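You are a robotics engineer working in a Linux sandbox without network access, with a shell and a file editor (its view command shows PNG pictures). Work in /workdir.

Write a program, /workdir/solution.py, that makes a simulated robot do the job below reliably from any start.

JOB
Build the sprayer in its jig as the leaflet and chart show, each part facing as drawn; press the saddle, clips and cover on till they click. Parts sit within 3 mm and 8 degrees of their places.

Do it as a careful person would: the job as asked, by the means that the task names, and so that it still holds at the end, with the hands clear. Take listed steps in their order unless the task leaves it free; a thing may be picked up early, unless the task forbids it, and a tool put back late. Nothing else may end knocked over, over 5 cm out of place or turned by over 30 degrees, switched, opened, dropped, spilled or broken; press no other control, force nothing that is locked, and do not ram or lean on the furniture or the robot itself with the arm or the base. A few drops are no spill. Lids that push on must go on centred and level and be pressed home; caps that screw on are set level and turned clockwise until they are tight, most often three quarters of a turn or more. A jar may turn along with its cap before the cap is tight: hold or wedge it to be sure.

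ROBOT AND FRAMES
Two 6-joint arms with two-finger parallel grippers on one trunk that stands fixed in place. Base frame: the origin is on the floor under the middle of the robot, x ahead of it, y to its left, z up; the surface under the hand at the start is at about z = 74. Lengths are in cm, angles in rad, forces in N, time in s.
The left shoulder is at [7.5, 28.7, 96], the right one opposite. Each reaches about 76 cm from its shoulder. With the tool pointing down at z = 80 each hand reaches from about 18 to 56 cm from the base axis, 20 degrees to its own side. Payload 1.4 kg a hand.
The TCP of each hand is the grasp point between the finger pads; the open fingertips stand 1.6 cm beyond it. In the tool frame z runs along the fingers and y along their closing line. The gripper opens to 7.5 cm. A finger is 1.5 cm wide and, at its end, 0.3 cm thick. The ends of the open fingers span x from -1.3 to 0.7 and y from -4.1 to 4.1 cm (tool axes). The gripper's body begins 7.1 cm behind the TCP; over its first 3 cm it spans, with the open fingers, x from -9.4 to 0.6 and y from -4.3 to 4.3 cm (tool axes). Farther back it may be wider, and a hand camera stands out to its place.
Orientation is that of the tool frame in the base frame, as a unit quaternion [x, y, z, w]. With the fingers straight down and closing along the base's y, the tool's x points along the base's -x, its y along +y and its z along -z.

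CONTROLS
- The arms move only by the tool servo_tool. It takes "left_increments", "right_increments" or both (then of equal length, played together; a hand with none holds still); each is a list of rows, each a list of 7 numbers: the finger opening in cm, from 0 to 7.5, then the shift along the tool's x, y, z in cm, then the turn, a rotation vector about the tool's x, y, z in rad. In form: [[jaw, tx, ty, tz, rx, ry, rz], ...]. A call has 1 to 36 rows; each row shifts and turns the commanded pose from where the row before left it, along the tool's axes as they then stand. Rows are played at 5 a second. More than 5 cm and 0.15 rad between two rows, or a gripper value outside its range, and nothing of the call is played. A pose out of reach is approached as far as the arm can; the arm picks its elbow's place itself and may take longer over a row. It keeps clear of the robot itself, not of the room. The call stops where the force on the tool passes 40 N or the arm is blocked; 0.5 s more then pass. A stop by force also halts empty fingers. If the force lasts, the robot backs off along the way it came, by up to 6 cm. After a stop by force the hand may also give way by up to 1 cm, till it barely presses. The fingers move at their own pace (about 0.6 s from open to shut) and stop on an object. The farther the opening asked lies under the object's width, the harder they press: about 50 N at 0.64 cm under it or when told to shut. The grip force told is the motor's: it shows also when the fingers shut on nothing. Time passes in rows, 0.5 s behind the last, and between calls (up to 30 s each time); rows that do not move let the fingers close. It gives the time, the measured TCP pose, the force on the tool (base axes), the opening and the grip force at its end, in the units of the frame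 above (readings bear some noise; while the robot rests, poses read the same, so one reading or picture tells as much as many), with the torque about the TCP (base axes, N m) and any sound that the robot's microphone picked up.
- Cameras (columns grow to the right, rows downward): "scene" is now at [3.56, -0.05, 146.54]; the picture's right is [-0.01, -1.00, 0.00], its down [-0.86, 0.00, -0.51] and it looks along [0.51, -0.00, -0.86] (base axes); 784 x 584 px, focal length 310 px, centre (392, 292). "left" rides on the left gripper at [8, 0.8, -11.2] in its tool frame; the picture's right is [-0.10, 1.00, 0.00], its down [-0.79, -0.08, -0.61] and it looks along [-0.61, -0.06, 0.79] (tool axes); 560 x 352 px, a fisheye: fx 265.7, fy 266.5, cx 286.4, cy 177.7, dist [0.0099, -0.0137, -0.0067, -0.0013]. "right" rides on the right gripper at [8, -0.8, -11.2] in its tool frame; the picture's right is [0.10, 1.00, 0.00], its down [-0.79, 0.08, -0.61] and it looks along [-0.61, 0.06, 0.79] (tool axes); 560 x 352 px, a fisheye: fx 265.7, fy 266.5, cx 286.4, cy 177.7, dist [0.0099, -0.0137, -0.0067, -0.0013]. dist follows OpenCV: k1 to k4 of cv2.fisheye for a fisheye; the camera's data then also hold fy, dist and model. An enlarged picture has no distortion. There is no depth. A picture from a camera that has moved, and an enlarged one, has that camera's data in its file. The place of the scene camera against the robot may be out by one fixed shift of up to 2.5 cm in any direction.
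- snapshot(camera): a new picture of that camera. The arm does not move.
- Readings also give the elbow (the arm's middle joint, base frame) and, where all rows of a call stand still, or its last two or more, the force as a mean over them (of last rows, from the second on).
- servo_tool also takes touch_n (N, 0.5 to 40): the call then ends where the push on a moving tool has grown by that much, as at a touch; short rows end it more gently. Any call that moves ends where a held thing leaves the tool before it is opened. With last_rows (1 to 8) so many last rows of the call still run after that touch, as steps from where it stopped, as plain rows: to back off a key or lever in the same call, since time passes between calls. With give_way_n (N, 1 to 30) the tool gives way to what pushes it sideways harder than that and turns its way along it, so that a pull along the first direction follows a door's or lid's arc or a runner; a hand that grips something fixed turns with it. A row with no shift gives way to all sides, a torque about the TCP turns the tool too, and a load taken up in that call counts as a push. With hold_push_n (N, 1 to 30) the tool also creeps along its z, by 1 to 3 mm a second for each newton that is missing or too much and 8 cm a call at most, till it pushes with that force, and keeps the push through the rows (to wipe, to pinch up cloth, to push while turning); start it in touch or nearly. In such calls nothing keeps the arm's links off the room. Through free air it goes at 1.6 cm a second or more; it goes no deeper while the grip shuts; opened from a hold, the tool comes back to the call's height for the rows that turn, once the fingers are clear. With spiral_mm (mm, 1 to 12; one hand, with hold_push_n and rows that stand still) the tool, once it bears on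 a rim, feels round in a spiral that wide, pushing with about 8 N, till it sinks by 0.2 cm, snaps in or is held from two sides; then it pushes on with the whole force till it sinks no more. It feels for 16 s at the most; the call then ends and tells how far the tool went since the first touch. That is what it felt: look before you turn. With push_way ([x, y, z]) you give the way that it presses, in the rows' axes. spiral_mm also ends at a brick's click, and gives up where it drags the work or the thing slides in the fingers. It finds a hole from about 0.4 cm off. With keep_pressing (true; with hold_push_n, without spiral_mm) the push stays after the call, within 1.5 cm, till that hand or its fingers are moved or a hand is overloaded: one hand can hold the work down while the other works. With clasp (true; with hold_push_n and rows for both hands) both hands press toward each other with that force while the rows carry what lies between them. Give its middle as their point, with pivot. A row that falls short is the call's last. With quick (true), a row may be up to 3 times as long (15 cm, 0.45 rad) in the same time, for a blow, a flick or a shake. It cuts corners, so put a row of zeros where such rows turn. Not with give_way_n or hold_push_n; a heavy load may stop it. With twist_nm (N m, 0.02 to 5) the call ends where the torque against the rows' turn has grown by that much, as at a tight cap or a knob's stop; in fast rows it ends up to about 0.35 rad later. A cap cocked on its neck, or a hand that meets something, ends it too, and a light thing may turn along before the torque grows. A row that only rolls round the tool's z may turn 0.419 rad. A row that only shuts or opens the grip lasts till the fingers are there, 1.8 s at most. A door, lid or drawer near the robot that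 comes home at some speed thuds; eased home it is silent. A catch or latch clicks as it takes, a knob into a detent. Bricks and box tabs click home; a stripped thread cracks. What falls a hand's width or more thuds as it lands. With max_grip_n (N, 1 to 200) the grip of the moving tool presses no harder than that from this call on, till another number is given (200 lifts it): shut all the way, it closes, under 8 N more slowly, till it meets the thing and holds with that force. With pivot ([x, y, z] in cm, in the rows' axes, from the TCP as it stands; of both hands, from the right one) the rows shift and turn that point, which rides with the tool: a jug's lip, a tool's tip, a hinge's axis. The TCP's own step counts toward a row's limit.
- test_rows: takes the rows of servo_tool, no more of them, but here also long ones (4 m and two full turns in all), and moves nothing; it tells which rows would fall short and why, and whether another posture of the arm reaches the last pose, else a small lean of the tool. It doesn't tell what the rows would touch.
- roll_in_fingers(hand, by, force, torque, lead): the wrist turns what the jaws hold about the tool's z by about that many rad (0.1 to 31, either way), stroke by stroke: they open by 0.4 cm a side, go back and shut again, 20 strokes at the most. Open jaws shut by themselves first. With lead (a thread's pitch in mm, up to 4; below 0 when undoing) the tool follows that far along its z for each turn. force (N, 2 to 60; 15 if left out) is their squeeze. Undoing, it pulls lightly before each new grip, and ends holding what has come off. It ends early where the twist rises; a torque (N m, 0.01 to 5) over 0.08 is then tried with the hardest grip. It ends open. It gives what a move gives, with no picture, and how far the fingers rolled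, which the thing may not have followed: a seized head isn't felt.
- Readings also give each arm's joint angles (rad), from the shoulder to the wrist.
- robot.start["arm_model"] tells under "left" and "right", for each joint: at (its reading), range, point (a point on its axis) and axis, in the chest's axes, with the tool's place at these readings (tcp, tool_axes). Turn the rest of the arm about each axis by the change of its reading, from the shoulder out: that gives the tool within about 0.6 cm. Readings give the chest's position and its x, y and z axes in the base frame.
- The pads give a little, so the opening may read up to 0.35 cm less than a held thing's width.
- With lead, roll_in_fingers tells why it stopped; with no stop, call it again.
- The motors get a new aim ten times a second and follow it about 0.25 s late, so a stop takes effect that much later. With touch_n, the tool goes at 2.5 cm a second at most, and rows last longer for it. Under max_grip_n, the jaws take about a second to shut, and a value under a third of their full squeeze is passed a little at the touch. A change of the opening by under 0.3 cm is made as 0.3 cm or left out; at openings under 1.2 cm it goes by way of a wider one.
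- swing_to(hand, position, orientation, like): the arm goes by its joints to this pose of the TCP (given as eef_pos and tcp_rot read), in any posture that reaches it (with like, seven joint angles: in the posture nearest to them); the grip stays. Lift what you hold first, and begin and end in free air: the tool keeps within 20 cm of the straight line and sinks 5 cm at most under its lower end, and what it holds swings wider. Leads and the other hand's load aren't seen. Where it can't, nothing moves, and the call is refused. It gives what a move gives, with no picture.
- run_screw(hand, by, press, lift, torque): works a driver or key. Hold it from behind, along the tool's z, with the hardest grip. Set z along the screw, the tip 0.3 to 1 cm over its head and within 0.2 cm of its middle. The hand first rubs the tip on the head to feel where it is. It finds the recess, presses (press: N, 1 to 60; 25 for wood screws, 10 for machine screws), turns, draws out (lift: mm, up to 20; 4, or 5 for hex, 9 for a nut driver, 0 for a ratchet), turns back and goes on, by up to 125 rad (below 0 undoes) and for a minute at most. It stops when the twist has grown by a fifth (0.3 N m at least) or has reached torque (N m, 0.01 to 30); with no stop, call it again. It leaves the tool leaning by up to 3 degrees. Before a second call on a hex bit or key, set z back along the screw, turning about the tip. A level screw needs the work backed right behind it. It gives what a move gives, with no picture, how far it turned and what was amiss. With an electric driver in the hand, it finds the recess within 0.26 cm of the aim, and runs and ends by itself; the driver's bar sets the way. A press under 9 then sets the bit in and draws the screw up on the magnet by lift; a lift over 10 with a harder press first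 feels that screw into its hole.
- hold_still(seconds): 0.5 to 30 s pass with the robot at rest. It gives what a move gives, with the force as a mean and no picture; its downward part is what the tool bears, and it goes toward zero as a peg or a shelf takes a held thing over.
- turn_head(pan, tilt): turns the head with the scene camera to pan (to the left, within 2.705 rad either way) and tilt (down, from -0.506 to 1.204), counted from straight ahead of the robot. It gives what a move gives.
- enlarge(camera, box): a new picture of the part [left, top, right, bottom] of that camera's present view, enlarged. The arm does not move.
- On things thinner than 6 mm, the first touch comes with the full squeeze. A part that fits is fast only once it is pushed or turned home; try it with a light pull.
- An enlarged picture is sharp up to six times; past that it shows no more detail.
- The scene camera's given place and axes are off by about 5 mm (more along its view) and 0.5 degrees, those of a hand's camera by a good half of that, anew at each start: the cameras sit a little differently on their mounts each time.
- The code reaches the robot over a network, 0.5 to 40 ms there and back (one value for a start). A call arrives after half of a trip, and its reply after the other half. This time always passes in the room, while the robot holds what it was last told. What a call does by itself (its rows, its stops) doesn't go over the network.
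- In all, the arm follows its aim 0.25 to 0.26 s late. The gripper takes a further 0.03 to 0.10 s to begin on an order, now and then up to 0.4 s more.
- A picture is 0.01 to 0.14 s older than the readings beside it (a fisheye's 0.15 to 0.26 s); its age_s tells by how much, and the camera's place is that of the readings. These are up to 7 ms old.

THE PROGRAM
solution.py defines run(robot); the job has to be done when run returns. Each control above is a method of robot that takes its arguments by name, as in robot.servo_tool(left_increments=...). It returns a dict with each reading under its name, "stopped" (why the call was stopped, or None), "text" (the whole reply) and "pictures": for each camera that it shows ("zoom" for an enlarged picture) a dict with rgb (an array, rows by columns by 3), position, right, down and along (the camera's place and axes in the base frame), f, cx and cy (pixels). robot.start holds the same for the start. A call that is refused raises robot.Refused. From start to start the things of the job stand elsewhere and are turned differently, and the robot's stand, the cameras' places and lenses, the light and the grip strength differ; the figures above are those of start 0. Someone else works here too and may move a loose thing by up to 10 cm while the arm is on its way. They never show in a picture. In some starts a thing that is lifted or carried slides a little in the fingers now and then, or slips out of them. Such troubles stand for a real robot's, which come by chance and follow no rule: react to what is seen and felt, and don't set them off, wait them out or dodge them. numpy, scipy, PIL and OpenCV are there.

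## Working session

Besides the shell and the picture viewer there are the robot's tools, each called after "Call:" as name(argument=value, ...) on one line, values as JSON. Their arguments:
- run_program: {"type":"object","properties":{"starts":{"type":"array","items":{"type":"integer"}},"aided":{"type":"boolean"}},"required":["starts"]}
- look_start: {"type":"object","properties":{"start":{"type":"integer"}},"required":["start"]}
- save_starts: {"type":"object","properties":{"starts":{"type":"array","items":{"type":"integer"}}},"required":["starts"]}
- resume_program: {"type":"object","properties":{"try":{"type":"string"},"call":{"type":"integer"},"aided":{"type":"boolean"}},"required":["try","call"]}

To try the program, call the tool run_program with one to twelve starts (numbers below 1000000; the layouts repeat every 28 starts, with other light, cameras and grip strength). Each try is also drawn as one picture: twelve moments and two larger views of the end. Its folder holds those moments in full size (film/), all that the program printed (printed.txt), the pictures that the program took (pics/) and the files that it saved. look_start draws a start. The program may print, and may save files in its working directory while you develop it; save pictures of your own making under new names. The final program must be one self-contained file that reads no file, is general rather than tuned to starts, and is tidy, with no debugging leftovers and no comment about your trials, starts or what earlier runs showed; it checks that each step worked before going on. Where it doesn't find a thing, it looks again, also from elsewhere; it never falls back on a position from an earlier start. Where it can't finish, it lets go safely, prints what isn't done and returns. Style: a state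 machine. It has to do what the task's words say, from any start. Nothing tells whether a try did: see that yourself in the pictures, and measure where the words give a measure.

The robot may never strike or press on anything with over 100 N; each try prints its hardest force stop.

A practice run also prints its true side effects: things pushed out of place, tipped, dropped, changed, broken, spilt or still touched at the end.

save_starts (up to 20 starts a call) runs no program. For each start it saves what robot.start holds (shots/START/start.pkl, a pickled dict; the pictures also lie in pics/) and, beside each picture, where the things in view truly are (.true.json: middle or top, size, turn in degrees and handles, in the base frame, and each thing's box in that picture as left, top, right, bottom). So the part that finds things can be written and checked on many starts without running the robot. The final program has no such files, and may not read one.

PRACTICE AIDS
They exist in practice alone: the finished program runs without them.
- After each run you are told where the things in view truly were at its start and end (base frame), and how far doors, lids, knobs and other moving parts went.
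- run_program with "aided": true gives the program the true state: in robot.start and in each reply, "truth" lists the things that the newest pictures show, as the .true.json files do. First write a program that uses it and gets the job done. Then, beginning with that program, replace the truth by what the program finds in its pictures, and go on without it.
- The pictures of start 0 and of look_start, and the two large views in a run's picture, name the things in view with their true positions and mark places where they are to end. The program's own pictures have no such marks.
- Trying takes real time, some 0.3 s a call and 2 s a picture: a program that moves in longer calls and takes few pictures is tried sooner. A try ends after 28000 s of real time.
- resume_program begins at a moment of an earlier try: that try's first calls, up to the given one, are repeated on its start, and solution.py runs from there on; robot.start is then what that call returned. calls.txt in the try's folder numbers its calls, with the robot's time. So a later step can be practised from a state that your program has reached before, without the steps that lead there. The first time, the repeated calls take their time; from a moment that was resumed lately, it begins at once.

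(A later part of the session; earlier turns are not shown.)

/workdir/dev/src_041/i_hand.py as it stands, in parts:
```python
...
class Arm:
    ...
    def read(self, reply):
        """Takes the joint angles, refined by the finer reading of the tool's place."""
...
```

```bash
cd /workdir; sed -n 221,356p runs/042_start116/log.txt | cut -c1-190
```

```text
286 t=452 real=1041 plan brass jet
    L w1.9 c7.2 [42.86 57.26 76.23] t6 az103 r0 sl6.8 -> [60.91 -3.22 79.62] t53 az-1 r0 sl3.6 seat
286 t=452 real=1044 approach brass jet
    288 sight 0.51 [-0.34 -0.16 0.10] [-0.00 0.10 3.30]  s0.8%
    flips [0.00 -28.71]
    290 sight 0.44 [0.14 -0.25 -0.03] [-0.10 0.50 -0.20]  s0.3%
    flips [0.00 -30.02]
    reach [-0.018 -0.007 0.047] [0.20 0.20 -0.40] open 1.80
293 t=467 real=1066 grasp brass jet
    gap 1.79 1.90 F [1.20 0.80 1.10]
    296 held 0.64 [-0.30 -0.03 -0.19] [-0.000 -0.000 0.000] n68 s0.4%
296 t=470 real=1072 carry brass jet
297 t=477 real=1079 align brass jet
    298 held 0.54 [-0.006 0.002 -0.004] [0.10 -0.00 -0.10] n68 s0.3%
    299 base 0.68 [0.15 0.01 0.21] [-0.00 0.20 0.10] n559 s0.0%
    align [0.14 -0.25 -0.84] [-0.26 0.00 0.09]
    305 held 0.70 [0.012 0.001 -0.006] [-0.10 -0.00 0.10] n60 s0.1%
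    305 base 0.63 [0.070 -0.025 0.039] [0.20 0.00 -0.00] n250 s0.0%
    align [0.05 0.00 0.21] [0.17 -0.00 -0.02]
309 t=487 real=1101 insert brass jet
      step [-0.10 0.20 -0.34] [0.50 -0.30 -0.70]
    312 held 0.36 [0.22 0.01 0.17] [0.10 0.00 -0.10] n24 s0.4%
    312 base 0.61 [-0.12 -0.16 0.01] [0.10 0.00 -0.00] n243 s-0.0%
    inserted rise 0.70 [0.02 0.37 0.07]
312 t=489 real=1106 release brass jet
    released 2.30 [0.072 0.055 0.074]
316 t=495 real=1112 check brass jet
    318 base 0.69 [0.01 0.13 -0.01] [-0.40 0.00 -0.40] n652 s0.0%
    322 base 0.71 [-0.23 -0.10 -0.09] [0.10 0.20 -0.90] n799 s0.0%
    flips [0.00 -29.66]
    322 placed0 0.72 [-0.041 0.081 0.022] [23.50 -0.20 -11.20] n152 s1.2%
    CHECK brass jet 0.14 19.36
    325 base 0.79 [-0.29 -0.04 -0.24] [-0.00 0.10 -0.80] n716 s0.0%
    flips [0.00 -33.69]
    325 placed0 0.65 [-0.049 0.081 0.023] [24.20 -0.20 -11.20] n257 s0.6%
    CHECK brass jet 0.14 19.65
325 t=511 real=1145 mend brass jet
325 t=511 real=1145 pinch brass jet
    329 base 0.70 [0.11 -0.03 0.21] [-0.00 0.40 -0.30] n703 s0.0%
    pinch 1.72
339 t=534 real=1171 release brass jet
    released 2.70 [-0.08 -0.12 -0.07]
343 t=540 real=1179 check brass jet
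    345 base 0.67 [0.031 -0.015 0.058] [-0.10 -0.10 0.10] n641 s0.0%
    348 base 0.72 [0.011 -0.080 -0.080] [0.60 0.30 -0.50] n1101 s-0.1%
    flips [0.00 -24.36]
    348 placed0 0.71 [0.026 0.086 -0.013] [21.10 -0.20 -13.30] n163 s0.8%
    CHECK brass jet 0.13 21.55
    352 base 0.72 [-0.21 0.03 -0.13] [0.10 0.00 -0.60] n885 s0.0%
    flips [0.00 -26.40]
    352 placed0 0.71 [0.01 0.09 0.01] [20.20 -0.20 -11.90] n258 s1.2%
    CHECK brass jet 0.14 19.38
352 t=558 real=1207 mend brass jet
352 t=558 real=1207 pinch brass jet
    356 base 0.70 [0.19 0.03 0.21] [-0.10 0.30 -0.10] n665 s0.0%
    REPLY 580.30 stopped in row 1 (left hand): the held thing left the tool; the commanded pose is now the measured one [] ['stopped in row 1 (left hand): the held thing left the tool; the c
    STOPPED Stopped('stopped in row 1 (left hand): the held thing left the tool; the commanded pose is now the measured one') gap 0.00 [-0.50 0.30 -0.20]
363 t=580 real=1229 recover brass jet
365 t=584 real=1232 choose brass jet
365 t=584 real=1232 check brass jet
    367 base 0.67 [-0.14 -0.21 0.06] [-0.00 -0.00 -0.60] n624 s0.0%
    371 base 0.71 [-0.32 -0.18 -0.08] [0.10 0.20 -1.20] n749 s-0.0%
    flips [0.00 -16.79]
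    371 placed0 0.78 [-0.081 0.080 0.025] [23.80 -0.20 -14.30] n162 s-0.2%
    CHECK brass jet 0.16 23.51
    374 base 0.80 [-0.38 -0.13 -0.21] [0.00 0.10 -1.20] n717 s0.0%
    flips [0.00 -24.36]
    374 placed0 0.69 [-0.079 0.076 0.021] [23.40 -0.20 -14.40] n267 s0.4%
    CHECK brass jet 0.15 23.51
374 t=599 real=1259 mend brass jet
374 t=599 real=1259 pinch brass jet
    378 base 0.67 [0.02 -0.18 0.21] [-0.10 0.30 -0.60] n714 s0.0%
    pinch 1.77
384 t=619 real=1281 release brass jet
    released 2.67 [0.002 0.003 0.009]
388 t=625 real=1285 check brass jet
    390 base 0.68 [-0.01 0.10 -0.05] [0.10 -0.10 0.20] n638 s-0.0%
    393 base 0.69 [-0.12 -0.21 0.04] [0.30 0.40 -1.10] n1115 s0.0%
    flips [0.00 -21.37]
    393 placed0 0.71 [-0.071 0.082 0.006] [23.90 -0.20 -14.00] n174 s1.4%
    CHECK brass jet 0.15 23.12
    397 base 0.71 [-0.34 -0.12 -0.29] [0.00 0.20 -1.10] n826 s0.0%
    flips [0.00 -17.85]
    397 placed0 0.68 [-0.08 0.09 0.02] [23.40 -0.20 -12.40] n263 s1.6%
    CHECK brass jet 0.17 20.93
397 t=643 real=1313 mend brass jet
397 t=643 real=1313 plan brass jet
    L w1.9 c7.2 [61.15 -2.88 79.43] t53 az-0 r1 sl3.8 -> [61.43 -2.23 79.68] t56 az-5 r25 sl6.8 aside
397 t=643 real=1314 approach brass jet
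    401 base 0.71 [0.03 -0.10 0.21] [-0.10 0.30 -0.60] n716 s0.0%
    404 base 0.65 [0.13 0.06 0.03] [0.20 -0.10 0.00] n290 s0.0%
    reach [0.056 0.007 0.079] [0.40 -0.60 -0.20] open 0.60
410 t=667 real=1341 grasp brass jet
    gap 0.00 1.90 F [1.10 -1.30 -0.90]
411 t=669 real=1344 let_go brass jet
414 t=673 real=1348 relocate brass jet
414 t=673 real=1348 choose brass jet
414 t=673 real=1348 check brass jet
    416 base 0.70 [-0.11 -0.09 0.03] [-0.20 -0.00 -0.10] n679 s0.0%
    420 base 0.72 [-0.27 -0.18 -0.10] [0.20 0.30 -1.20] n775 s-0.0%
    flips [0.00 -30.29]
    420 placed0 0.80 [-0.087 0.030 0.036] [18.80 -0.20 -16.30] n166 s0.0%
    CHECK brass jet 0.14 25.22
    423 base 0.79 [-0.38 -0.12 -0.24] [-0.00 0.10 -1.10] n734 s0.0%
    flips [0.00 -41.12]
    423 placed0 0.73 [-0.09 0.03 0.02] [18.80 -0.20 -16.90] n267 s0.1%
    CHECK brass jet 0.13 26.01
423 t=688 real=1374 mend brass jet
423 t=688 real=1374 plan brass jet
    L w1.9 c7.2 [61.15 -2.88 79.43] t53 az-0 r1 sl3.8 -> [61.40 -2.32 79.69] t55 az3 r21 sl5.4 aside
423 t=688 real=1375 approach brass jet
    427 base 0.69 [0.08 -0.06 0.21] [-0.10 0.30 -0.50] n750 s0.0%
    429 base 0.67 [0.068 -0.026 0.009] [0.20 -0.10 0.00] n301 s0.0%
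    reach [0.03 -0.00 0.09] [1.60 -1.90 -1.00] open 0.60
436 t=711 real=1404 grasp brass jet
    gap 0.00 1.90 F [2.60 -0.40 0.90]
437 t=713 real=1409 let_go brass jet
440 t=718 real=1416 relocate brass jet
440 t=718 real=1416 choose brass jet
440 t=718 real=1416 check brass jet
    442 base 0.72 [-0.09 -0.05 0.06] [-0.30 -0.00 -0.10] n659 s0.0%
    446 base 0.70 [-0.29 -0.18 -0.09] [0.10 0.20 -1.20] n752 s-0.0%
    flips [0.00 -30.85]
    446 placed0 0.76 [-0.071 0.069 0.024] [25.90 -0.20 -17.20] n157 s0.9%
    CHECK brass jet 0.14 27.95
    449 base 0.76 [-0.10 -0.38 -0.08] [-0.00 0.30 -1.20] n891 s0.0%
    flips [0.00 -41.17]
    449 placed0 0.75 [-0.057 0.064 0.000] [22.50 -0.20 -20.10] n257 s0.5%
    CHECK brass jet 0.13 31.24
449 t=737 real=1451 mend brass jet
449 t=737 real=1451 plan brass jet
    NO PLAN
449 t=737 real=1451 accept brass jet
449 t=737 real=1451 choose brass jet
449 t=737 real=1451 plan lamp board
    L w0.2 c5.1 [38.87 39.91 78.42] t45 az-0 r0 sl32.2 -> [59.80 -1.46 80.06] t45 az-1 r0 sl3.2 seat
```

```bash
cd /workdir; cat dev/ov2.py; ls runs/042_start116/ov | awk -F_ '$1>=286 && $1<=352' | tr '\n' ' '
```

```text
import sys,glob,cv2,numpy as np
from util import sheet
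cols=int(sys.argv[1]);k=int(sys.argv[2]);crop=float(sys.argv[3]);ims=[];lab=[]
for a in sys.argv[4:]:
    r,n,w=a.split(':')
    for f in sorted(glob.glob('/workdir/runs/%s/ov/%05d_%s*'%(r.replace('_','_start'),int(n),w)))[-1:]:
        im=cv2.imread(f)[...,::-1];h,w_=im.shape[:2];c=int(h*(1-crop)/2);d=int(w_*(1-crop)/2)
        ims.append(cv2.resize(im[c:h-c,d:w_-d],(k,k*(h-2*c)//(w_-2*d)),interpolation=cv2.INTER_AREA));lab.append(a)
sheet(ims,cols,labels=lab)
00286_base.jpg 00286_placed0.jpg 00286_placed1.jpg 00288_sight.jpg 00290_sight.jpg 00296_held.jpg 00298_held.jpg 00299_base.jpg 00305_base.jpg 00305_held.jpg 00312_base.jpg 00312_held.jpg 00318_base.jpg 00322_base.jpg 00322_placed0.jpg 00322_placed1.jpg 00325_base.jpg 00325_placed0.jpg 00325_placed1.jpg 00325_placed2.jpg 00329_base.jpg 00345_base.jpg 00348_base.jpg 00348_placed0.jpg 00348_placed1.jpg 00352_base.jpg 00352_placed0.jpg 00352_placed1.jpg 00352_placed2.jpg 
```

```bash
cd /workdir/dev; python3 ov2.py 3 420 1.0 042_116:290:sight 042_116:296:held 042_116:305:held 042_116:312:held 042_116:325:placed0 042_116:325:placed1 042_116:325:placed2 042_116:449:placed0 042_116:449:placed1; cd ..; sed -n '/^class Arm/,$p' src/i_hand.py
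```

```text
class Arm:
    """One arm. Its poses are corrected by the calibration, and near the work by a bias that the camera measures."""

    def __init__(self, robot, name):
        self.robot, self.name, self.side = robot, name, SIDES[name]
        self.offsets, self.mount, self.bias = np.zeros(6), camera_mount(self.side), pose()
        lens = robot.start['pictures'][name]
        self.lens = lens['f'], np.array([lens['cx'], lens['cy']]), np.array(lens['rgb'].shape[1::-1])
        self.links = None
        self.read(robot.start)
        self.command = self.motors
        self.jaw, self.parked, self.clicks = WIDE_OPEN, False, 0

    def read(self, reply):
        """Takes the joint angles, refined by the finer reading of the tool's place."""
        angles = np.delete(reply[self.name + '_joint angles'], 2)
        place = np.array(reply[self.name + '_eef_pos'])
        J = jacobian(self.side, angles, place)[:3]
        miss = place - forward(self.side, angles)[:3, 3]
        self.motors = angles + J.T @ np.linalg.solve(J @ J.T + 200 * np.eye(3), miss)
        self.links = self.motors if self.links is None else np.clip(self.links, self.motors - PLAY, self.motors + PLAY)
        self.gap, self.force = reply[self.name + '_finger_gap'], np.array(reply[self.name + '_contact_force'])

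    @property
    def joints(self):
        return self.links + sag(self.side, self.links) + self.offsets

    @property
    def T(self):
        return self.bias @ forward(self.side, self.joints)

    def send(self, rows, **options):
        for first in range(0, len(rows), 36):
            reply = self.robot.servo_tool(**{self.name + '_increments': rows[first:first + 36]}, **options)
            self.read(reply)
            self.clicks += len(re.findall('snap|click', str(reply.get('heard'))))
            note_reply(reply)  #dev
            if reply['stopped'] or 'out of reach' in reply['text']:
                self.command = self.motors
                raise Stopped(reply['stopped'])

    def resume(self):
        """After a stop, lets the arm and the fingers come to rest."""
        self.send([[self.jaw] + [0.0] * 6] * 4)
        self.command = self.motors

    def play(self, commands, pace, rest=1):
        """Commands the motors through these angles, easing in and out, at up to pace cm a row."""
        commands = np.vstack([self.command, np.clip(commands, JOINT_LO + 0.03, JOINT_HI - 0.03)])
        tools = forward(self.side, commands)
        cost = [max(norm(step[:3, 3]) / pace, norm(rotvec(step)) / min(0.12, 0.06 * pace), 1e-6)
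                for step in inv(tools[:-1]) @ tools[1:]]
        marks, count = np.r_[0, np.cumsum(cost)], math.ceil(sum(cost))
        speeds = np.r_[0.3, 0.7, np.ones(count - 2), 0.7, 0.3] if count > 1 else np.ones(1)
        times = np.r_[0, np.cumsum(speeds)] * marks[-1] / speeds.sum()
        tools = forward(self.side, np.stack([np.interp(times, marks, angles) for angles in commands.T], 1))
        rows = [[self.jaw, *step[:3, 3].tolist(), *rotvec(step).tolist()] for step in inv(tools[:-1]) @ tools[1:]]
        self.command, self.parked = commands[-1], False
        self.send(rows + [[self.jaw] + [0.0] * 6] * rest)

    def follow(self, waypoints, pace, learn=0.0):
        """Moves the joints through these angles; each first takes up its backlash and its friction.

        In free air, a share of what they miss is learnt as an error in where their command is believed to be.
        """
        lead = self.motors - self.links + np.clip(self.command - self.motors, -TRAIL, TRAIL)
        commands, last = [], self.links
        for links in waypoints - self.offsets - sag(self.side, waypoints - self.offsets):
            lead = np.where(np.abs(links - last) > 2e-4, np.sign(links - last) * (TRAIL + 0.8 * PLAY), lead)
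            commands += [last + lead] * (not commands) + [links + lead]
            last = links
        self.play(commands, pace)
        self.command = self.command - learn * np.clip(last - self.links, -0.008, 0.008)

    def attainable(self, goal):
        """The goal, leaned about the fingertips as little as it takes for the arm to reach it."""
        tools = goal @ LEANS
        return tools[reachable(self.side, inv(self.bias) @ tools).argmax()]

    def relax(self):
        """Takes back whatever push the command still has."""
        self.play([self.motors + np.clip(self.command - self.motors, -TRAIL, TRAIL)], 1.0, 0)

    def line(self, goal, pace=1.2, learn=0.0):
        """Moves the tool in a straight line."""
        start, goal = self.T, self.attainable(goal)
        tools = np.array([blend(start, goal, f) for f in np.linspace(0, 1, 2 + int(norm((goal - start)[:3, 3])))[1:]])
        self.follow(inverse(self.side, inv(self.bias) @ tools)[0], pace, learn)

    def wrist_turn(self, shift, yaw=0.0):
        """The turn of the last three joints that shifts the tool over the table and turns it about the vertical."""
        J = jacobian(self.side, self.joints, self.T[:3, 3])[[0, 1, 5], 3:] * [[1], [1], [8]]
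        return np.r_[0, 0, 0, np.linalg.solve(J.T @ J + 2 * np.eye(3), J.T @ [shift[0], shift[1], 8 * yaw])]

    def steer(self, goal, within, learn=0.0):
        """Turns the wrist till the tool is over the goal, unless it is already; tells whether it was."""
        error = twist_between(self.T, goal, self.T[:3, 3])
        there = norm(error[:2]) < within and abs(error[5]) < within / 6
        if not there:
            self.follow((self.joints + self.wrist_turn(error, error[5]))[None], 1.0, learn)
        return there

    def settle(self, goal, within=0.05, height=0.15):
        """Corrects the tool's place till it is at the goal; the last bit is left to the wrist."""
        goal = self.attainable(goal)
        for _ in range(5):
            error = twist_between(self.T, goal, goal[:3, 3])
            if abs(error[2]) > height or norm(error[:2]) > 0.35 or norm(error[3:5]) > 0.025:
                self.line(goal, learn=0.4)
            elif self.steer(goal, within, 0.6):
                return

    def reach(self, goal, within=0.05, height=0.15):
        self.line(goal)
        self.settle(goal, within, height)

    def travel(self, goal, relief, load=np.zeros((0, 3)), clearance=2.0):
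        """Swings to a pose by the joints, lifting the hand and its load over what stands in the way."""
        self.bias = pose()
        goal = self.attainable(goal)
        if not len(load):
            self.command = self.motors + np.clip(self.command - self.motors, -TRAIL, TRAIL)
        fingers = [finger_cloud(gap, 0, FINGER_CORNERS) for gap in (self.gap, self.jaw)]
        cloud = np.vstack([BODY_POINTS[self.side], *fingers, load])
        share = np.linspace(0, 1, 61)[:, None]
        direct = forward(self.side, self.joints + share * (inverse(self.side, goal)[0] - self.joints))
        inward = unit((shoulder(self.side) - direct[:, :3, 3]) * (1, 1, 0)) * np.sin(np.pi * share)
        routes = []
        for pull in (0, 5, 10, 15):
            tools = shifted(direct, pull * inward)
            lift = np.maximum(0, relief.sunk(apply(tools, cloud), 1.2) + clearance)
            routes.append((lift.max() + 0.2 * pull, tools, lift))
        _, tools, lift = min(routes, key=lambda route: route[0])
        height = np.pad(tools[:, 2, 3] + lift, 1, 'edge')
        height = np.max([height[:-2], height[1:-1], height[2:]], 0)
        tools[:, 2, 3] = np.minimum(np.maximum.accumulate(height), np.maximum.accumulate(height[::-1])[::-1])
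        self.follow(inverse(self.side, np.concatenate([tools, [goal]]))[0], 3.0 if len(load) else 4.2, 0.3)
        if norm((self.T - goal)[:3, 3]) > 1.0:
            note('TRAVEL MISS', (self.T - goal)[:3, 3])  #dev
            self.resume()

    def park(self, relief):
        """Moves the hand out of the other's way and out of the scene camera's view."""
        if not self.parked:
            self.travel(pose(DOWN, (24, 58 * self.side, 100)), relief, clearance=4.0)
            self.parked = True

    def set_jaw(self, opening, force=None):
        self.jaw = float(np.clip(opening, 0, WIDE_OPEN))
        self.send([[self.jaw] + [0.0] * 6] * 3, **({'max_grip_n': force} if force else {}))

    def push(self, force, point, pace=0.8):
        """Sets the command as far beyond the present one as it takes to press on a point with this force."""
        torques = jacobian(self.side, self.joints, point)[:3].T @ force
        self.play(self.command + np.linspace(0, 1, 5)[1:, None] * torques / STIFFNESS, pace, 2)

    def press(self, point, force):
        """Presses down on a point with this force; tells whether something clicked.

        The soft joints leave the tool so far behind its command that the robot may call the arm blocked.
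        """
        touching, self.clicks = self.command, 0
        try:
            self.push(-force * EZ, point, min(force / 4, 4.5))
            note('push', force, (self.T[:3, 3] - point), self.force, self.clicks)  #dev
            self.play([touching], 1.5)
        except Stopped:
            self.resume()
            self.play([touching], 1.5)
        return self.clicks > 0

    def correct(self, change, view):
        """Takes it that the hand, and the view that it has just taken, truly lie changed by so much."""
        self.bias, view.T = change @ self.bias, change @ view.T
        view.others[-1] = self.hand()

    def hand(self):
        return hand_solid(max(self.gap, 0)), self.T

    def camera(self):
        return self.T @ self.mount

    def look(self, point, radius, others):
        """An enlarged view of what lies within a radius of a point, with the things known to be in it."""
        to = apply(inv(self.camera()), point)
        f, centre, size = self.lens
        half = np.array([f * min(0.62, math.atan(radius / norm(to))), 10])
        centre = np.clip(centre + f * angle_between(to, EZ) * unit(to[:2]), half, size - half)
        box = np.rint(np.r_[centre - half, centre + half]).astype(int).tolist()
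        view = View.of(self.robot.enlarge(camera=self.name, box=box)['pictures']['zoom'])
        view.T, view.others = self.camera(), others + [self.hand()]
        return view


# ---------------------------------------------------------------- calibration

Glimpse = namedtuple('Glimpse', 'arm links whiten camera')


class Calibration:
    """Finds the joints' offsets, the cameras' mounts and the jig's place from views of the jig and the fingers."""
    POSTURES = [(15, 0, 0, 12), (5, 0, 55, 11), (20, 0, -60, 10), (35, 0, 10, 8), (0, 18, -35, 8), (25, -15, 85, 8),
                (30, 15, -90, 8), (-10, -15, 15, 8), (25, 0, 35, 9), (25, 0, -30, 9), (40, 0, 60, 9), (40, 0, -60, 9)]
    JIG_SCALE = 0.993
    DOUBT = np.r_[np.tile(np.repeat([0.035, 0.25, 0.006], [6, 3, 3]), 2), 2.0, 2.0, 0.015]

    def __init__(self, arms, bench):
        self.arms, self.bench, self.first_guess = arms, bench, bench.jig
        self.jig_views, self.finger_views = [], []
        self.unknowns = np.zeros(len(self.DOUBT))

    def viewpoints(self, arm):
        """Poses over the jig, turned many ways, from which the hand's camera looks at it."""
        for tilt, roll, yaw, height in self.POSTURES:
            middle = self.bench.jig[:3, 3]
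            heading = math.atan2(*(middle - shoulder(arm.side))[1::-1])
            rot = rz(heading) @ ry(-tilt * DEG) @ rx(arm.side * roll * DEG) @ rz(arm.side * yaw * DEG) @ DOWN
            camera = pose(rot, height * EZ) @ camera_mount(arm.side)
            aim = camera[:3, 3] - camera[:3, 2] * camera[2, 3] / camera[2, 2]
            T = pose(rot, middle - 0.7 * aim + height * EZ)
            q, slack = inverse(arm.side, T)
            if slack > 1.5 and np.minimum(q - JOINT_LO, JOINT_HI - q).min() > 0.12:
                yield T

    def observe(self, arm):
        """Measures the jig and the fingers from where the arm stands; tells whether the jig was found."""
        jig = self.bench.jig
        view = arm.look(jig[:3, 3], 15, [(TABLE, pose()), (JIG, jig)])
        hand, view.others = view.others[2], [view.others[0], view.others[2]]
        small, tcp = view.cut(np.zeros(2), view.size, 0.5), arm.T[:3, 3]
        fit = fit_pose(JIG, jig, [small], spread(2.5, 0.08), reach=1.5, pivot=tcp, search=3.5, most=400)
        for reach, picture in ((0.6, small), (0.2, view)):
            fit = fit_pose(JIG, fit.T, [picture], spread(2.5, 0.08), reach=reach, pivot=tcp)
        if fit.score < 0.45:
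            return False
        links, camera = arm.joints - arm.offsets, inv(fit.T) @ view.T
        camera[:3, 3] *= self.JIG_SCALE
        self.jig_views.append(Glimpse(arm, links, self.whitener(fit, 0.05, 0.002), camera))
        view.others = [(TABLE, pose()), (JIG, fit.T)]
        fit = fit_pose(*hand, [view], spread(0.4, 0.02), reach=0.25, pivot=tcp, search=0.6)
        if fit.score > 0.5 and fit.count > 20:
            self.finger_views.append(Glimpse(arm, links, self.whitener(fit, 0.1, 0.03), inv(fit.T) @ view.T))
        self.solve()
        return True

    @staticmethod
    def whitener(fit, shift, rot):
        return np.linalg.inv(np.linalg.cholesky(np.linalg.inv(fit.info) + np.linalg.inv(spread(shift, rot))))

    def adopt(self, unknowns):
        for arm, own in zip(self.arms.values(), unknowns[:24].reshape(2, 12)):
            arm.offsets, arm.mount = own[:6], camera_mount(arm.side) @ pose(turn(own[9:]), own[6:9])
        self.bench.jig = moved(self.first_guess, np.r_[unknowns[24:26], 0, 0, 0, unknowns[26]], self.first_guess[:3, 3])

    def misfits(self, unknowns):
        self.adopt(unknowns)
        rows = []
        for views in (self.jig_views, self.finger_views):
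            for arm, links, whiten, camera in views:
                tool = forward(arm.side, links + arm.offsets)
                seen = (self.bench.jig if views is self.jig_views else tool) @ camera
                rows.append(whiten @ twist_between(tool @ arm.mount, seen, tool[:3, 3]))
        return np.array(rows)

    def solve(self):
        weights = 1.0
        for _ in range(3):
            misfits = self.misfits(self.unknowns)
            slopes = np.stack([((self.misfits(self.unknowns + 0.01 * step) - misfits) * weights).ravel() / 0.01
                               for step in np.diag(self.DOUBT)], 1)
            change = np.linalg.solve(slopes.T @ slopes + np.eye(len(self.DOUBT)),
                                     -slopes.T @ (misfits * weights).ravel() - self.unknowns / self.DOUBT)
            self.unknowns = self.unknowns + change * self.DOUBT
            weights = 1 / np.sqrt(1 + (self.misfits(self.unknowns) ** 2).sum(1, keepdims=True) / 25)
```

View /tmp/a.png

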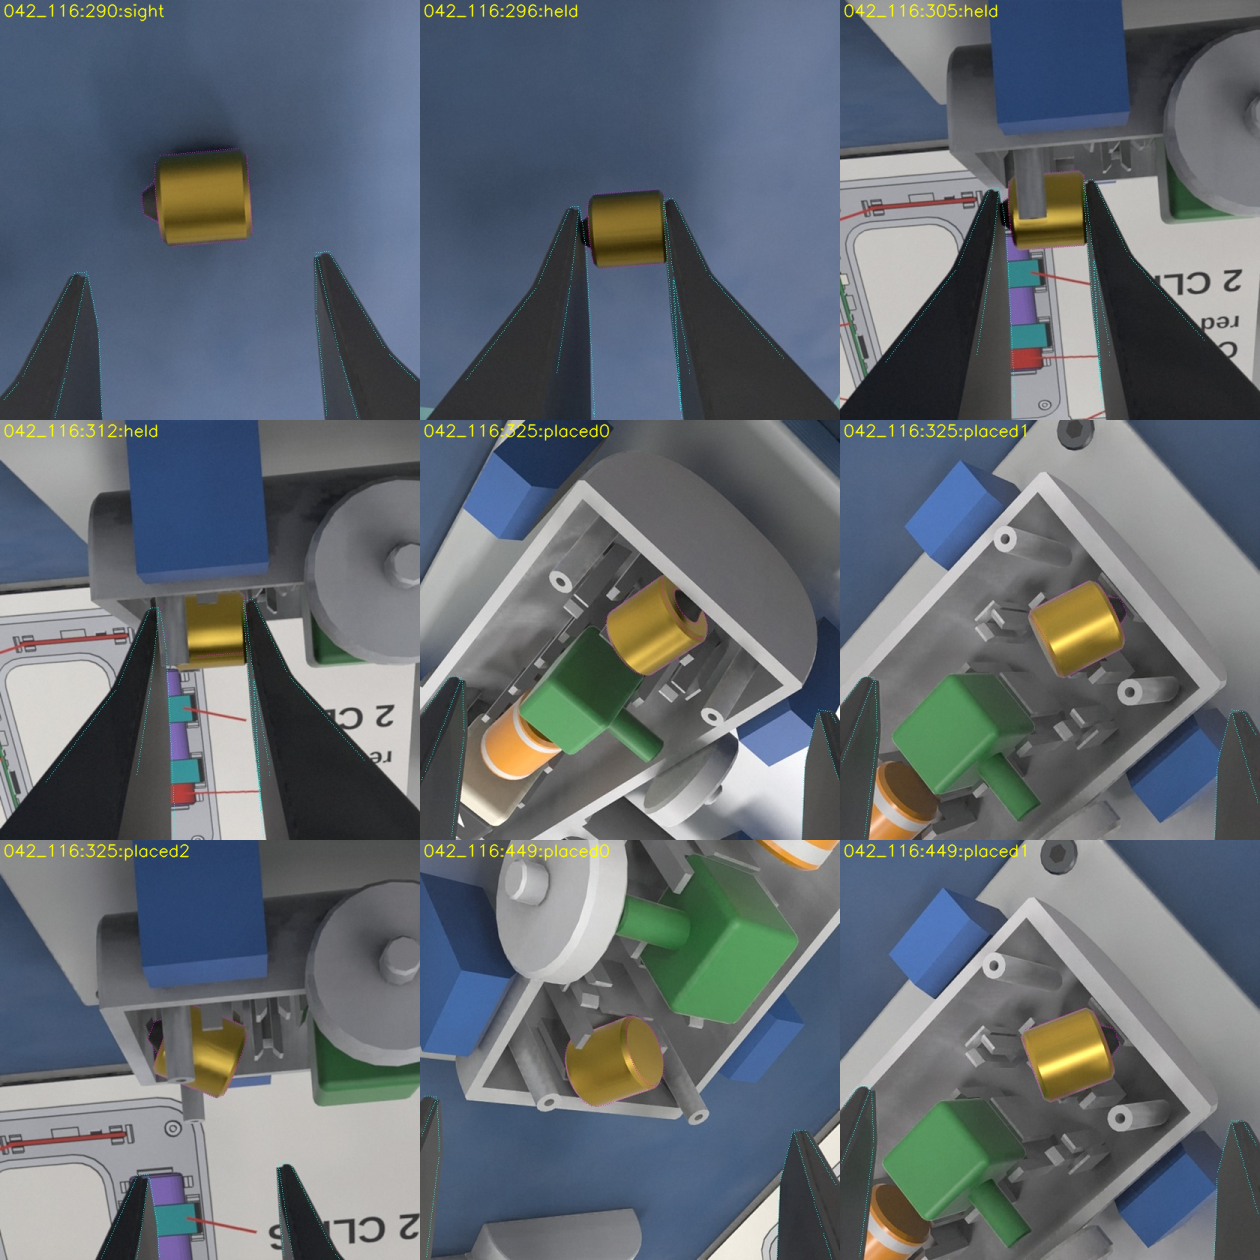

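```bash
cd /workdir; cat > dev/m_jet.py <<'E'
import glob,re,sys
for f in sorted(glob.glob('/workdir/runs/0[34]*_start*/log.txt')):
    run=f.split('/')[-2]
    if run<sys.argv[1]: continue
    L=open(f).read().split('\n');cur=None;mv='';out=[];st=''
    for l in L:
        m=re.match(r'\d+ t=\d+ real=\d+ (\w+) (.*)',l)
        if m:
            st,cur=m.groups()
            if cur=='brass jet' and st in('pinch','press','let_go'): out.append('|'+st)
            continue
        if cur!='brass jet': continue
        m=re.match(r'\s+([LR]) (w\S+) .*-> \[.*\] (t\d+ az\S+ r\S+) \S+ (seat|aside)',l)
        if m: out.append('|'+' '.join(m.groups()))
        m=re.match(r'\s+inserted rise (\S+) (.*)',l)
        if m: out.append('rise '+m[1]+' '+m[2])
        m=re.match(r'\s+\d+ placed0 \S+ \[(.*?)\] \[(.*?)\]',l)
        if m:
            v=[float(x) for x in m[2].split()];s='(%.0f,%.0f)'%(v[0],v[2])
            if out and out[-1].startswith('('): out[-1]=s
            else: out.append(s)
    if out: print(run.replace('_start','_'),' '.join(out)[:230])
E
python3 dev/m_jet.py 035
```

```text
035_20 |R w1.9 t53 az-2 r0 seat rise 0.39 [0.03 0.10 0.34] (6,3)
035_21 |L w1.9 t30 az-0 r0 seat rise 0.67 [-0.07 0.11 0.68] (3,1)
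035_22 |L w1.9 t30 az0 r0 seat rise 0.72 [-0.06 0.03 0.73] (6,3)
035_24 |L w1.9 t38 az0 r0 seat rise 0.60 [0.14 -0.01 0.62] (3,0)
035_25 |R w1.9 t45 az-0 r0 seat rise 0.34 [-0.02 -0.06 0.35] (7,-1)
035_26 |L w1.9 t38 az2 r0 seat rise 0.55 [-0.01 -0.06 0.64] (2,4)
035_27 |let_go |let_go |R w1.6 t52 az88 r0 seat
036_100 |R w1.9 t38 az-2 r0 seat rise 0.47 [0.08 0.03 0.47] (8,1)
036_48 |R w1.9 t53 az-3 r0 seat rise 0.45 [-0.01 0.03 0.43] (6,-0)
036_51 |R w1.9 t30 az1 r0 seat rise 0.44 [-0.08 -0.01 0.43] (7,-1)
036_53 |R w1.9 t45 az0 r0 seat rise 0.83 [0.15 0.08 0.82] (7,6)
036_55 |R w1.6 t22 az88 r0 seat rise 0.00 [-0.08 -0.19 0.19] (10,0)
036_98 |L w1.6 t23 az-88 r0 seat rise 0.01 [-0.57 0.40 0.39] rise 0.01 [0.16 0.13 0.23] (5,-0)
039_63 |R w1.9 t30 az-1 r0 seat rise 0.44 [-0.08 -0.02 0.45] (7,-0)
039_64 |L w1.9 t38 az-2 r0 seat rise 0.21 [-0.07 0.05 0.18] (10,2)
039_65 |L w1.9 t53 az0 r0 seat rise 0.69 [0.05 0.10 0.65] (9,3)
039_66 |L w1.9 t45 az0 r0 seat rise 0.39 [0.05 -0.06 0.40] (9,3)
039_67 |R w1.9 t45 az-0 r0 seat rise 0.48 [0.08 0.06 0.46] (9,-2)
039_69 |R w1.9 t30 az1 r0 seat rise 0.45 [-0.02 -0.05 0.46] (6,-4)
039_71 |R w1.9 t45 az0 r0 seat rise 0.46 [0.02 -0.03 0.45] (5,-1)
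039_73 |R w1.6 t22 az90 r0 seat rise 0.19 [0.05 0.02 0.25] (-12,-2) |press (2,-1)
039_76 |R w1.9 t53 az-3 r0 seat rise 0.45 [-0.03 -0.00 0.38] (8,-0)
039_81 |R w1.9 t53 az-0 r0 seat rise 0.56 [0.10 -0.00 0.58] (3,-2)
042_112 |R w1.6 t22 az88 r0 seat rise 0.19 [-0.33 0.10 0.32] (2,-0)
042_113 |R w1.9 t30 az1 r0 seat rise 0.34 [0.02 -0.04 0.39] (8,-0)
042_114 |R w1.9 t38 az1 r0 seat rise 0.58 [0.18 0.04 0.56] (4,3)
042_115 |L w1.9 t53 az1 r0 seat rise 0.44 [0.01 0.03 0.53] (10,5) |pinch (3,6) |pinch (9,3)
042_116 |L w1.9 t53 az-1 r0 seat rise 0.70 [0.02 0.37 0.07] (24,-11) |pinch (20,-12) |pinch (23,-14) |pinch (23,-12) |L w1.9 t56 az-5 r25 aside |let_go (19,-17) |L w1.9 t55 az3 r21 aside |let_go (22,-20)
042_117 |R w1.6 t22 az91 r0 seat rise 0.10 [-0.10 -0.02 0.16] (10,-2)
042_118 |L w1.6 t40 az-70 r15 seat rise 0.50 [-0.01 0.02 0.59] (3,2)
042_119 |R w1.9 t30 az-1 r0 seat rise 0.41 [0.05 0.02 0.45] (8,-0)
042_120 |L w1.9 t38 az-2 r0 seat rise 0.35 [-0.04 -0.00 0.39] (4,0)
042_121 |L w1.9 t53 az0 r0 seat rise 0.56 [-0.07 0.21 0.45] (20,-12) |pinch (21,-9) |pinch (14,-7) |pinch (13,-6) |L w1.9 t57 az-4 r15 aside |let_go (6,-4)
042_122 |R w1.6 t22 az90 r0 seat rise 0.05 [0.004 -0.017 0.077] (3,-0)
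042_123 |R w1.9 t45 az-1 r0 seat rise 0.78 [0.08 -0.11 0.80] (8,0)
```

```bash
cd /workdir; sed -n 1,330p src/h_plan.py
```

```text
# ---------------------------------------------------------------- ways to hold a part

Grips = namedtuple('Grips', 'T width cost')
TIP, WIDE_OPEN = FINGER[0, 0], 7.5
FINGER_CORNERS = np.array([(x, share * outer, z, share) for z, back, front, _, outer in FINGER[:4]
                           for x in (back, front) for share in (0, 1)])


def patch_points(patches):
    grids = [np.meshgrid(*(np.linspace(lo, hi, 1 + round((hi - lo) / 0.14)) for lo, hi in patch)) for patch in patches]
    return np.vstack([np.stack(grid, -1).reshape(-1, 2) for grid in grids])


def under_finger(x, z, grow):
    """Whether points lie within a finger's outline, grown by so much."""
    return (z < TIP + grow) & (x < finger_at(z, 2) + grow) & (x > finger_at(z, 1) - 1.3 * grow)


def finger_places(kind, face, own, weight, width):
    """Good places (x, z, cost) of the TCP on a face; all points are given along the tool's axes."""
    step = 0.8 if kind.large else 0.35
    sideways = np.arange(math.floor(face[:, 0].min() / step), face[:, 0].max() / step + 1.5) * step
    depths = np.arange(face[:, 2].min() + 0.26, min(face[:, 2].max() + 0.8, face[:, 2].min() + 5.5), 0.2) - TIP
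    x0, z0 = (a.reshape(-1, 1) for a in np.meshgrid(sideways, depths))
    x, z = face[:, 0] - x0, face[:, 2] - z0
    touch, sure = under_finger(x, z, 0) & (z > -1), under_finger(x, z, -0.22) & (z > -1)
    count = np.maximum(touch.sum(1), 1)
    middle = touch @ face[:, ::2] / count[:, None]
    size = np.sqrt(np.maximum(touch @ (face[:, ::2] ** 2).sum(1) / count - (middle ** 2).sum(1), 1e-4))
    lever = np.linalg.norm(middle - weight[::2], axis=1)
    cost = (0.35 / size + 1.2 * (1 - sure.sum(1) / count) ** 2 + 0.25 * np.abs(middle[:, 1] - z0[:, 0] - 1.0)
            + (0.12 * (lever + abs(weight[1])) if kind.large else 0.5 * lever))
    cost += 0.6 * (width < 0.3) * np.maximum(0, 2.2 - x.max(1))
    rows = np.flatnonzero((sure.sum(1) > 1) & (size > 0.17))
    aside = np.abs(own[:, 1]) - width / 2
    near = (aside > 0.03) & (aside < 3.2)
    x, z = own[near, 0] - x0[rows], own[near, 2] - z0[rows]
    beside = aside[near] < finger_at(z, 4) + 0.55
    cost[rows] += 1.0 * (under_finger(x, z, 0.5) & beside).any(1)
    rows = rows[~(under_finger(x, z, 0.28) & beside).any(1)]
    rows = rows[np.argsort(cost[rows])]
    rows = rows[cost[rows] < cost[rows].min(initial=9) + 1.6]
    return [(x0[k, 0], z0[k, 0], cost[k]) for depth in depths for k in rows[z0[rows, 0] == depth][:4]]


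def nips_of(kind):
    """Grips for a board that lies flat: the fingertips reach only just to two of its edges."""
    normal, tips = np.eye(3)[kind.flat_axis], np.array([(x, 0, TIP) for x in FINGER[0, 1:3]])
    for (along, across), face, flip, pitch, place in itertools.product(
            itertools.permutations(np.delete(np.eye(3), kind.flat_axis, 0)), (1, -1), (1, -1),
            np.arange(-7, 8) * np.pi / 24, (-0.7, 0, 0.7)):
        y, z = flip * along, face * math.cos(pitch) * normal + math.sin(pitch) * across
        rot = np.c_[np.cross(y, z), y, z]
        depths = tips @ rot.T @ normal * face
        foremost = rot @ tips[depths > depths.max() - 0.01].mean(0)
        yield pose(rot, place * across - 0.08 * face * normal - foremost), 2 * kind.body.hi @ along, 5.5 + abs(place)


@functools.cache
def grips_of(kind):
    """Tool poses in the part's frame that hold it, their widths, and a cost that is low for firm ones."""
    found = list(nips_of(kind)) if kind.thin else []
    for pad, flip, pitch in itertools.product(kind.pads, (1, -1), np.arange(48) * np.pi / 24):
        u, v = np.delete(np.eye(3), pad.axis, 0)
        y, z = flip * np.eye(3)[pad.axis], math.cos(pitch) * u + math.sin(pitch) * v
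        if kind.large and z[2] > -0.6:
            continue
        rot, width = np.c_[np.cross(y, z), y, z], pad.span[1] - pad.span[0]
        centre = np.eye(3)[pad.axis] * sum(pad.span) / 2
        points = patch_points(pad.patches) @ [u, v] + centre, skin_points(kind.body), kind.weight_at
        by_edges = kind.thin and width > 1
        for x, depth, cost in finger_places(kind, *((p - centre) @ rot for p in points), width):
            found.append((pose(rot, centre + rot @ (x, 0, depth)), width, cost + 2.5 * by_edges))
    return Grips(*map(np.array, zip(*found)))


def finger_cloud(width, spare, points=FINGER_POINTS):
    """Points over the room that both fingers need to open from a width by so much a side."""
    y = width / 2 + points[:, 1] + spare * points[:, 3]
    return np.vstack([np.c_[points[:, 0], way * y, points[:, 2]] for way in (-1, 1)])


def crowding(relief, points, levels):
    """For each set of points: infinite where the first margin isn't kept, else a cost for the others."""
    cost = np.where(relief.sunk(points, levels[0][0]) > -levels[0][1], np.inf, 0)
    rows = np.flatnonzero(cost == 0)
    for margin, weight in levels[1:]:
        cost[rows] += weight * np.clip(relief.sunk(points[rows], margin) / margin + 1, 0, 1)
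    return cost


def in_chunks(rows):
    return np.array_split(rows, 1 + len(rows) // 1000)


def posture_cost(side, tools, relief):
    """How awkward tool poses are for an arm: its reach, its joints' ends, its camera's view, room for its body."""
    q, slack = inverse(side, tools)
    margin = np.minimum(q - JOINT_LO, JOINT_HI - (0, 0, 0, 0.12, 0, 0) - q).min(-1)
    camera_height = tools[:, 2, :3] @ camera_mount(side)[:3, 3]
    cost = (np.where((slack > 0.7) & (margin > 0.09), 0, np.inf) + 0.45 * np.maximum(0, 3.2 - slack) ** 2
            + 12 * np.maximum(0, 0.35 - margin) ** 2 + 1.5 * (1 + tools[:, 2, 2]) + 3 * tools[:, 2, 1] ** 2
            + 0.2 * np.maximum(0, 6.5 - camera_height) + 0.06 * np.maximum(0, -side * tools[:, 1, 3] - 8))
    for rows in in_chunks(np.flatnonzero(np.isfinite(cost))):
        cost[rows] += crowding(relief, apply(tools[rows], BODY_POINTS[side]), [(0.5, 0.4), (1.5, 1.2)])
    return cost


def finger_cost(tools, widths, spare, relief, points=FINGER_POINTS):
    """How crowded the fingers are in these tool poses."""
    cost = np.zeros(len(tools))
    for width in np.unique(widths):
        rows = np.flatnonzero(widths == width)
        cost[rows] = crowding(relief, apply(tools[rows], finger_cloud(width, spare, FINGER_CORNERS[:8])), [(0, 0.05)])
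        for chunk in in_chunks(rows[cost[rows] == 0]):
            cloud = apply(tools[chunk], finger_cloud(width, spare, points))
            cost[chunk] = crowding(relief, cloud, [(0, 0.05), (0.2, 2.0), (0.5, 0.6)])
    return cost


# ---------------------------------------------------------------- planning a part's way to its seat

Move = namedtuple('Move', 'side grip width target stop cost rough', defaults=[False])
ARMS = (1, -1)
PICK_SPARE, RELEASE_SPARE, PRESS_GAP = 0.4, 0.22, 0.45
REGRIP_COST, GOOD_ENOUGH = 3.0, 7.0
LEAN, SWEEPS = 10 * DEG, (7.0, 4.0)


def least(values, groups, count):
    """The least of the values in each numbered group, along the last axis."""
    out = np.full(values.shape[:-1] + (count,), np.inf)
    for row, source in zip(out.reshape(-1, count), values.reshape(len(out.reshape(-1, count)), -1)):
        np.minimum.at(row, groups, source)
    return out


class Place:
    """Poses of a part that would all do, each at an extra cost, and the wanted grips that come from above."""

    def __init__(self, kind, poses, extras=0.0, wanted=True):
        grips, ups = grips_of(kind), poses[:, 2, :3].T
        fit = (grips.T[:, :3, 2] @ ups < -0.55) & (np.abs(grips.T[:, :3, 1] @ ups) < 0.72)
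        self.grip, self.variant = np.nonzero(fit & np.reshape(wanted, (-1, 1)))
        self.poses, self.count = poses, len(grips.T)
        self.tools, self.widths = poses[self.variant] @ grips.T[self.grip], grips.width[self.grip]
        self.entries = np.tile(np.broadcast_to(extras, len(poses))[self.variant], (2, 1))

    def rate(self, relief, spare):
        """The cost of holding the part here, by arm and grip."""
        self.entries += [posture_cost(side, self.tools, relief) for side in ARMS]
        rows = np.flatnonzero(np.isfinite(self.entries).any(0))
        self.entries[:, rows] += finger_cost(self.tools[rows], self.widths[rows], spare, relief)
        return least(self.entries, self.grip, self.count)

    def pose_for(self, arm, grip):
        rows = np.flatnonzero(self.grip == grip)
        return self.poses[self.variant[rows[self.entries[arm, rows].argmin()]]]


class Stand(Place):
    """A way to lie on a level surface, to be tried quickly at many stations; like grips are tried as one."""

    def __init__(self, kind, poses, extras, spare):
        super().__init__(kind, poses, extras)
        self.extras = extras
        room = finger_cost(shifted(self.tools, TABLE_Z * EZ), self.widths, spare, Relief(), FINGER_CORNERS)
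        rows = np.flatnonzero(np.isfinite(room))
        self.grip, self.own = self.grip[rows], self.entries[0, rows] + room[rows]
        looks = np.rint(np.c_[self.tools[rows, :3, 1] * 9, self.tools[rows, :3, 2] * 12, self.tools[rows, :2, 3] / 3])
        _, first, self.group = np.unique(looks, axis=0, return_index=True, return_inverse=True)
        self.tools, self.group = self.tools[rows[first]], self.group.ravel()
        self.variant = self.widths = self.entries = None

    def postures(self, arm, groups, stations, relief):
        tools = (stations[:, None] @ self.tools[groups]).reshape(-1, 4, 4)
        return posture_cost(ARMS[arm], tools, relief).reshape(len(stations), len(groups))

    def by_station(self, grip_costs, stations, relief):
        """The least cost at each station, given what each arm and grip costs elsewhere."""
        best = np.full(len(stations), np.inf)
        for arm, costs in enumerate(least(self.own + grip_costs[:, self.grip], self.group, len(self.tools))):
            groups = np.flatnonzero(np.isfinite(costs))
            groups = groups[np.argsort(costs[groups])[:200]]
            best = np.minimum(best, (self.postures(arm, groups, stations, relief) + costs[groups]).min(1, initial=np.inf))
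        return best

    def by_grip(self, station_costs, stations, relief):
        """The least cost of each arm and grip, given what each station costs afterwards."""
        rows = np.argsort(station_costs)[:80]
        groups = np.arange(len(self.tools))
        costs = np.array([(self.postures(arm, groups, stations[rows], relief) + station_costs[rows, None]).min(0, initial=np.inf)
                          for arm in (0, 1)])
        return least(self.own + costs[:, self.group], self.grip, self.count)


@functools.lru_cache(2)
def stands_of(kind):
    """For each steady way to lie: how the part may be put down so, and how taken up."""
    stands = []
    for lie in kind.lies:
        rest = kind.lying(lie)
        corners, weight = apply(rest, kind.body.corners), apply(rest, kind.weight_at)
        foot = cv2.convexHull(corners[corners[:, 2] < 0.03, :2].astype(np.float32))
        footing = cv2.pointPolygonTest(foot, tuple(weight[:2].tolist()), True) / weight[2]
        rolls = kind.round_axis is not None and abs(lie[2, kind.round_axis]) < 0.5
        if footing > 0.25 or rolls or kind.large or kind.on_its_face(rest):
            leans = [np.eye(3)] + [spin(axis, way * 0.2) for axis in (0, 1) for way in (-1, 1)
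                                   if footing > 0.5 and kind.round_axis is None and not kind.large]
            put = np.concatenate([kind.lying(lean @ lie) @ kind.twins for lean in leans])
            extras = np.repeat([0.0] + [1.2] * (len(leans) - 1), len(kind.twins)) + 1.0 * (footing < 0.4 and not rolls)
            stands.append((Stand(kind, put, extras, PICK_SPARE), Stand(kind, rest @ kind.twins, 0.0, PICK_SPARE)))
    return [(put, take) for put, take in stands if len(put.tools) and len(take.tools)]


def stations_for(kind, bench, relief, parking):
    """Frames on free level spots, turned every way; for parking, away from the jig."""
    step, far, wide = (3.0, 74, 60) if kind.large else (1.0, 62, 50)
    spots = np.stack(np.meshgrid(np.arange(24, far, step), np.arange(-wide, wide, step), TABLE_Z), -1).reshape(-1, 3)
    turns = pose(rz(np.arange(24) * np.pi / 12))
    if kind.large:
        stations = (pose(at=spots)[:, None] @ turns).reshape(-1, 4, 4)
        feet = apply(stations, skin_points(kind.solid)[::12])
        free = (relief.under(feet, 1.5).max(1) < TABLE_Z + 0.1) & (bench.on_table(feet).min(1) > 1)
        return stations[np.random.default_rng(0).permutation(np.flatnonzero(free))[:500]]
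    radius = round(kind.reach + 1.2, 1)
    spots[:, 2] = relief.under(spots, radius)
    free = (spots[:, 2] - relief.under(spots, -radius) < 0.1) & (spots[:, 2] < TABLE_Z + 1.1)
    free &= bench.on_table(spots) > radius + 1.5
    if parking:
        free &= (np.abs(apply(inv(bench.jig), spots)[:, :2]) > (11.3 + radius, 13.1 + radius)).any(1)
    spots = spots[free]
    merit = (sum(2.0 * (relief.under(spots, radius + more) < spots[:, 2] + 1.1) for more in (1.5, 3.0))
             - 0.12 * np.abs(spots[:, 0] - 38) - 0.04 * np.abs(spots[:, 1]))
    chosen = []
    for spot in spots[np.argsort(-merit)]:
        if len(chosen) < 10 and all(norm(spot - other) > 8 for other in chosen):
            chosen.append(spot)
    return (pose(at=np.reshape(chosen, (-1, 1, 3))) @ turns).reshape(-1, 4, 4)


def seat_place(part, bench):
    """Where the hand may let go of a part: in its seat, or a little above it."""
    kind, seat = part.kind, bench.seat(part)
    rises = [0.0] if kind.large else [0.0, 0.15, 0.3, 0.45, 0.6][:5 if kind is JET else 4 if kind.snaps else 3]
    poses = np.concatenate([shifted(seat, rise * EZ) @ kind.twins for rise in rises])
    return Place(kind, poses, np.repeat(5 * np.array(rises), len(kind.twins)))


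def leaning_poses(kind, jig):
    """Poses in which a board leans with one end on a block of the jig, facing either way."""
    poses, height = [], kind.body.hi[2]
    for (_, face, way, span), facing in itertools.product(BLOCKS[:2], (0, np.pi)):
        gap = 0.1 + (min(BLOCK_HEIGHT, 2 * height) - height) * LEAN
        rot = rx(way * LEAN) @ rz(facing + np.pi / 2 * (kind is CHARGER))
        poses.append(jig @ pose(rot, (span[0] + 0.8 - kind.body.hi.max(), face + way * (BLOCK_THICKNESS + gap), height)))
    return poses


def plan_move(part, bench, start, before=(), aside=False):
    """The next move of a part toward its seat, by way of free spots if need be; None if there is none.

    start is what it costs to take the part, by arm and grip. With aside, the part is not seated by this move.
    With before, these parts are to be built in first, and the part only gets out of their way.
    """
    kind, grips = part.kind, grips_of(part.kind)
    now = bench.relief([part])
    later = bench.relief([part, *before], before) if before else now
    if not np.isfinite(start).any():
        return None

    def cheapest(place, costs, stop):
        arm, grip = np.unravel_index((start + costs).argmin(), start.shape)
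        total = start[arm, grip] + costs[arm, grip]
        if not np.isfinite(total):
            return []
        target = place.pose_for(arm, grip)
        idle = stop == 'table' and not aside and sum(kind.apart(target, part.T)) < 1
        return [] if idle else [Move(ARMS[arm], grips.T[grip], grips.width[grip], target, stop, total)]

    seat = seat_place(part, bench)
    onward = direct = seat.rate(later, RELEASE_SPARE) + 9.0 * (kind.thin & (grips.width > 1))
    moves = [] if before or aside else cheapest(seat, onward, 'seat')
    if moves and moves[0].cost < GOOD_ENOUGH:
        return moves[0]
    for T in leaning_poses(kind, bench.jig) if kind.thin and not before else ():
        block = Place(kind, T[None])
        holding = block.rate(now, PICK_SPARE)
        costs = holding + (holding + grips.cost + direct).min() + REGRIP_COST
        moves += cheapest(block, costs, 'block')
        onward = np.minimum(onward, costs)
    both = bench.relief([part], before) if before else now
    stations = stations_for(kind, bench, both, bool(before))
    for _ in range(3 if len(stations) else 0):
        onward = onward + grips.cost + REGRIP_COST
        ahead = [(put, take, take.by_station(onward, stations, later)) for put, take in stands_of(kind)]
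        ahead = [entry for entry in ahead if np.isfinite(entry[2]).any()]
        trials = []
        for put, take, rest in ahead:
            rows = np.flatnonzero(np.isfinite(rest))
            totals = put.by_station(start, stations[rows], now) + rest[rows]
            trials += [(total, stations[k], put, take) for total, k in zip(totals, rows) if np.isfinite(total)]
        tried = []
        for total, station, put, take in sorted(trials, key=lambda trial: trial[0]):
            if len(tried) > 11 or total > min([move.cost for move in moves], default=np.inf) - 0.3:
                break
            if sum(norm(station[:3, 3] - other[:3, 3]) < 1 for other in tried) < 3:
                tried.append(station)
                leaving = Place(kind, station @ take.poses, wanted=np.isfinite(onward).any(0))
                arriving = Place(kind, station @ put.poses, put.extras, np.isfinite(start).any(0))
                rest = (leaving.rate(later, PICK_SPARE) + onward).min()
                moves += cheapest(arriving, arriving.rate(now, PICK_SPARE) + rest, 'table')
        if moves or not ahead:
            break
        onward = np.min([put.by_grip(rest, stations, later) for put, _, rest in ahead], 0)
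    return min(moves, key=lambda move: move.cost, default=None)


def unlike(A, B):
    """How far poses are from others, with a radian counted as 2 cm."""
    change = inv(A) @ B
    angle = np.arccos(np.clip((np.trace(change[..., :3, :3], axis1=-2, axis2=-1) - 1) / 2, -1, 1))
    return np.linalg.norm(change[..., :3, 3], axis=-1) + 2 * angle


def grip_gaps(kind, grip):
    """How unlike this grip each known one is, for each twin of the part."""
    return unlike(grips_of(kind).T, (kind.twins @ grip)[:, None])
```

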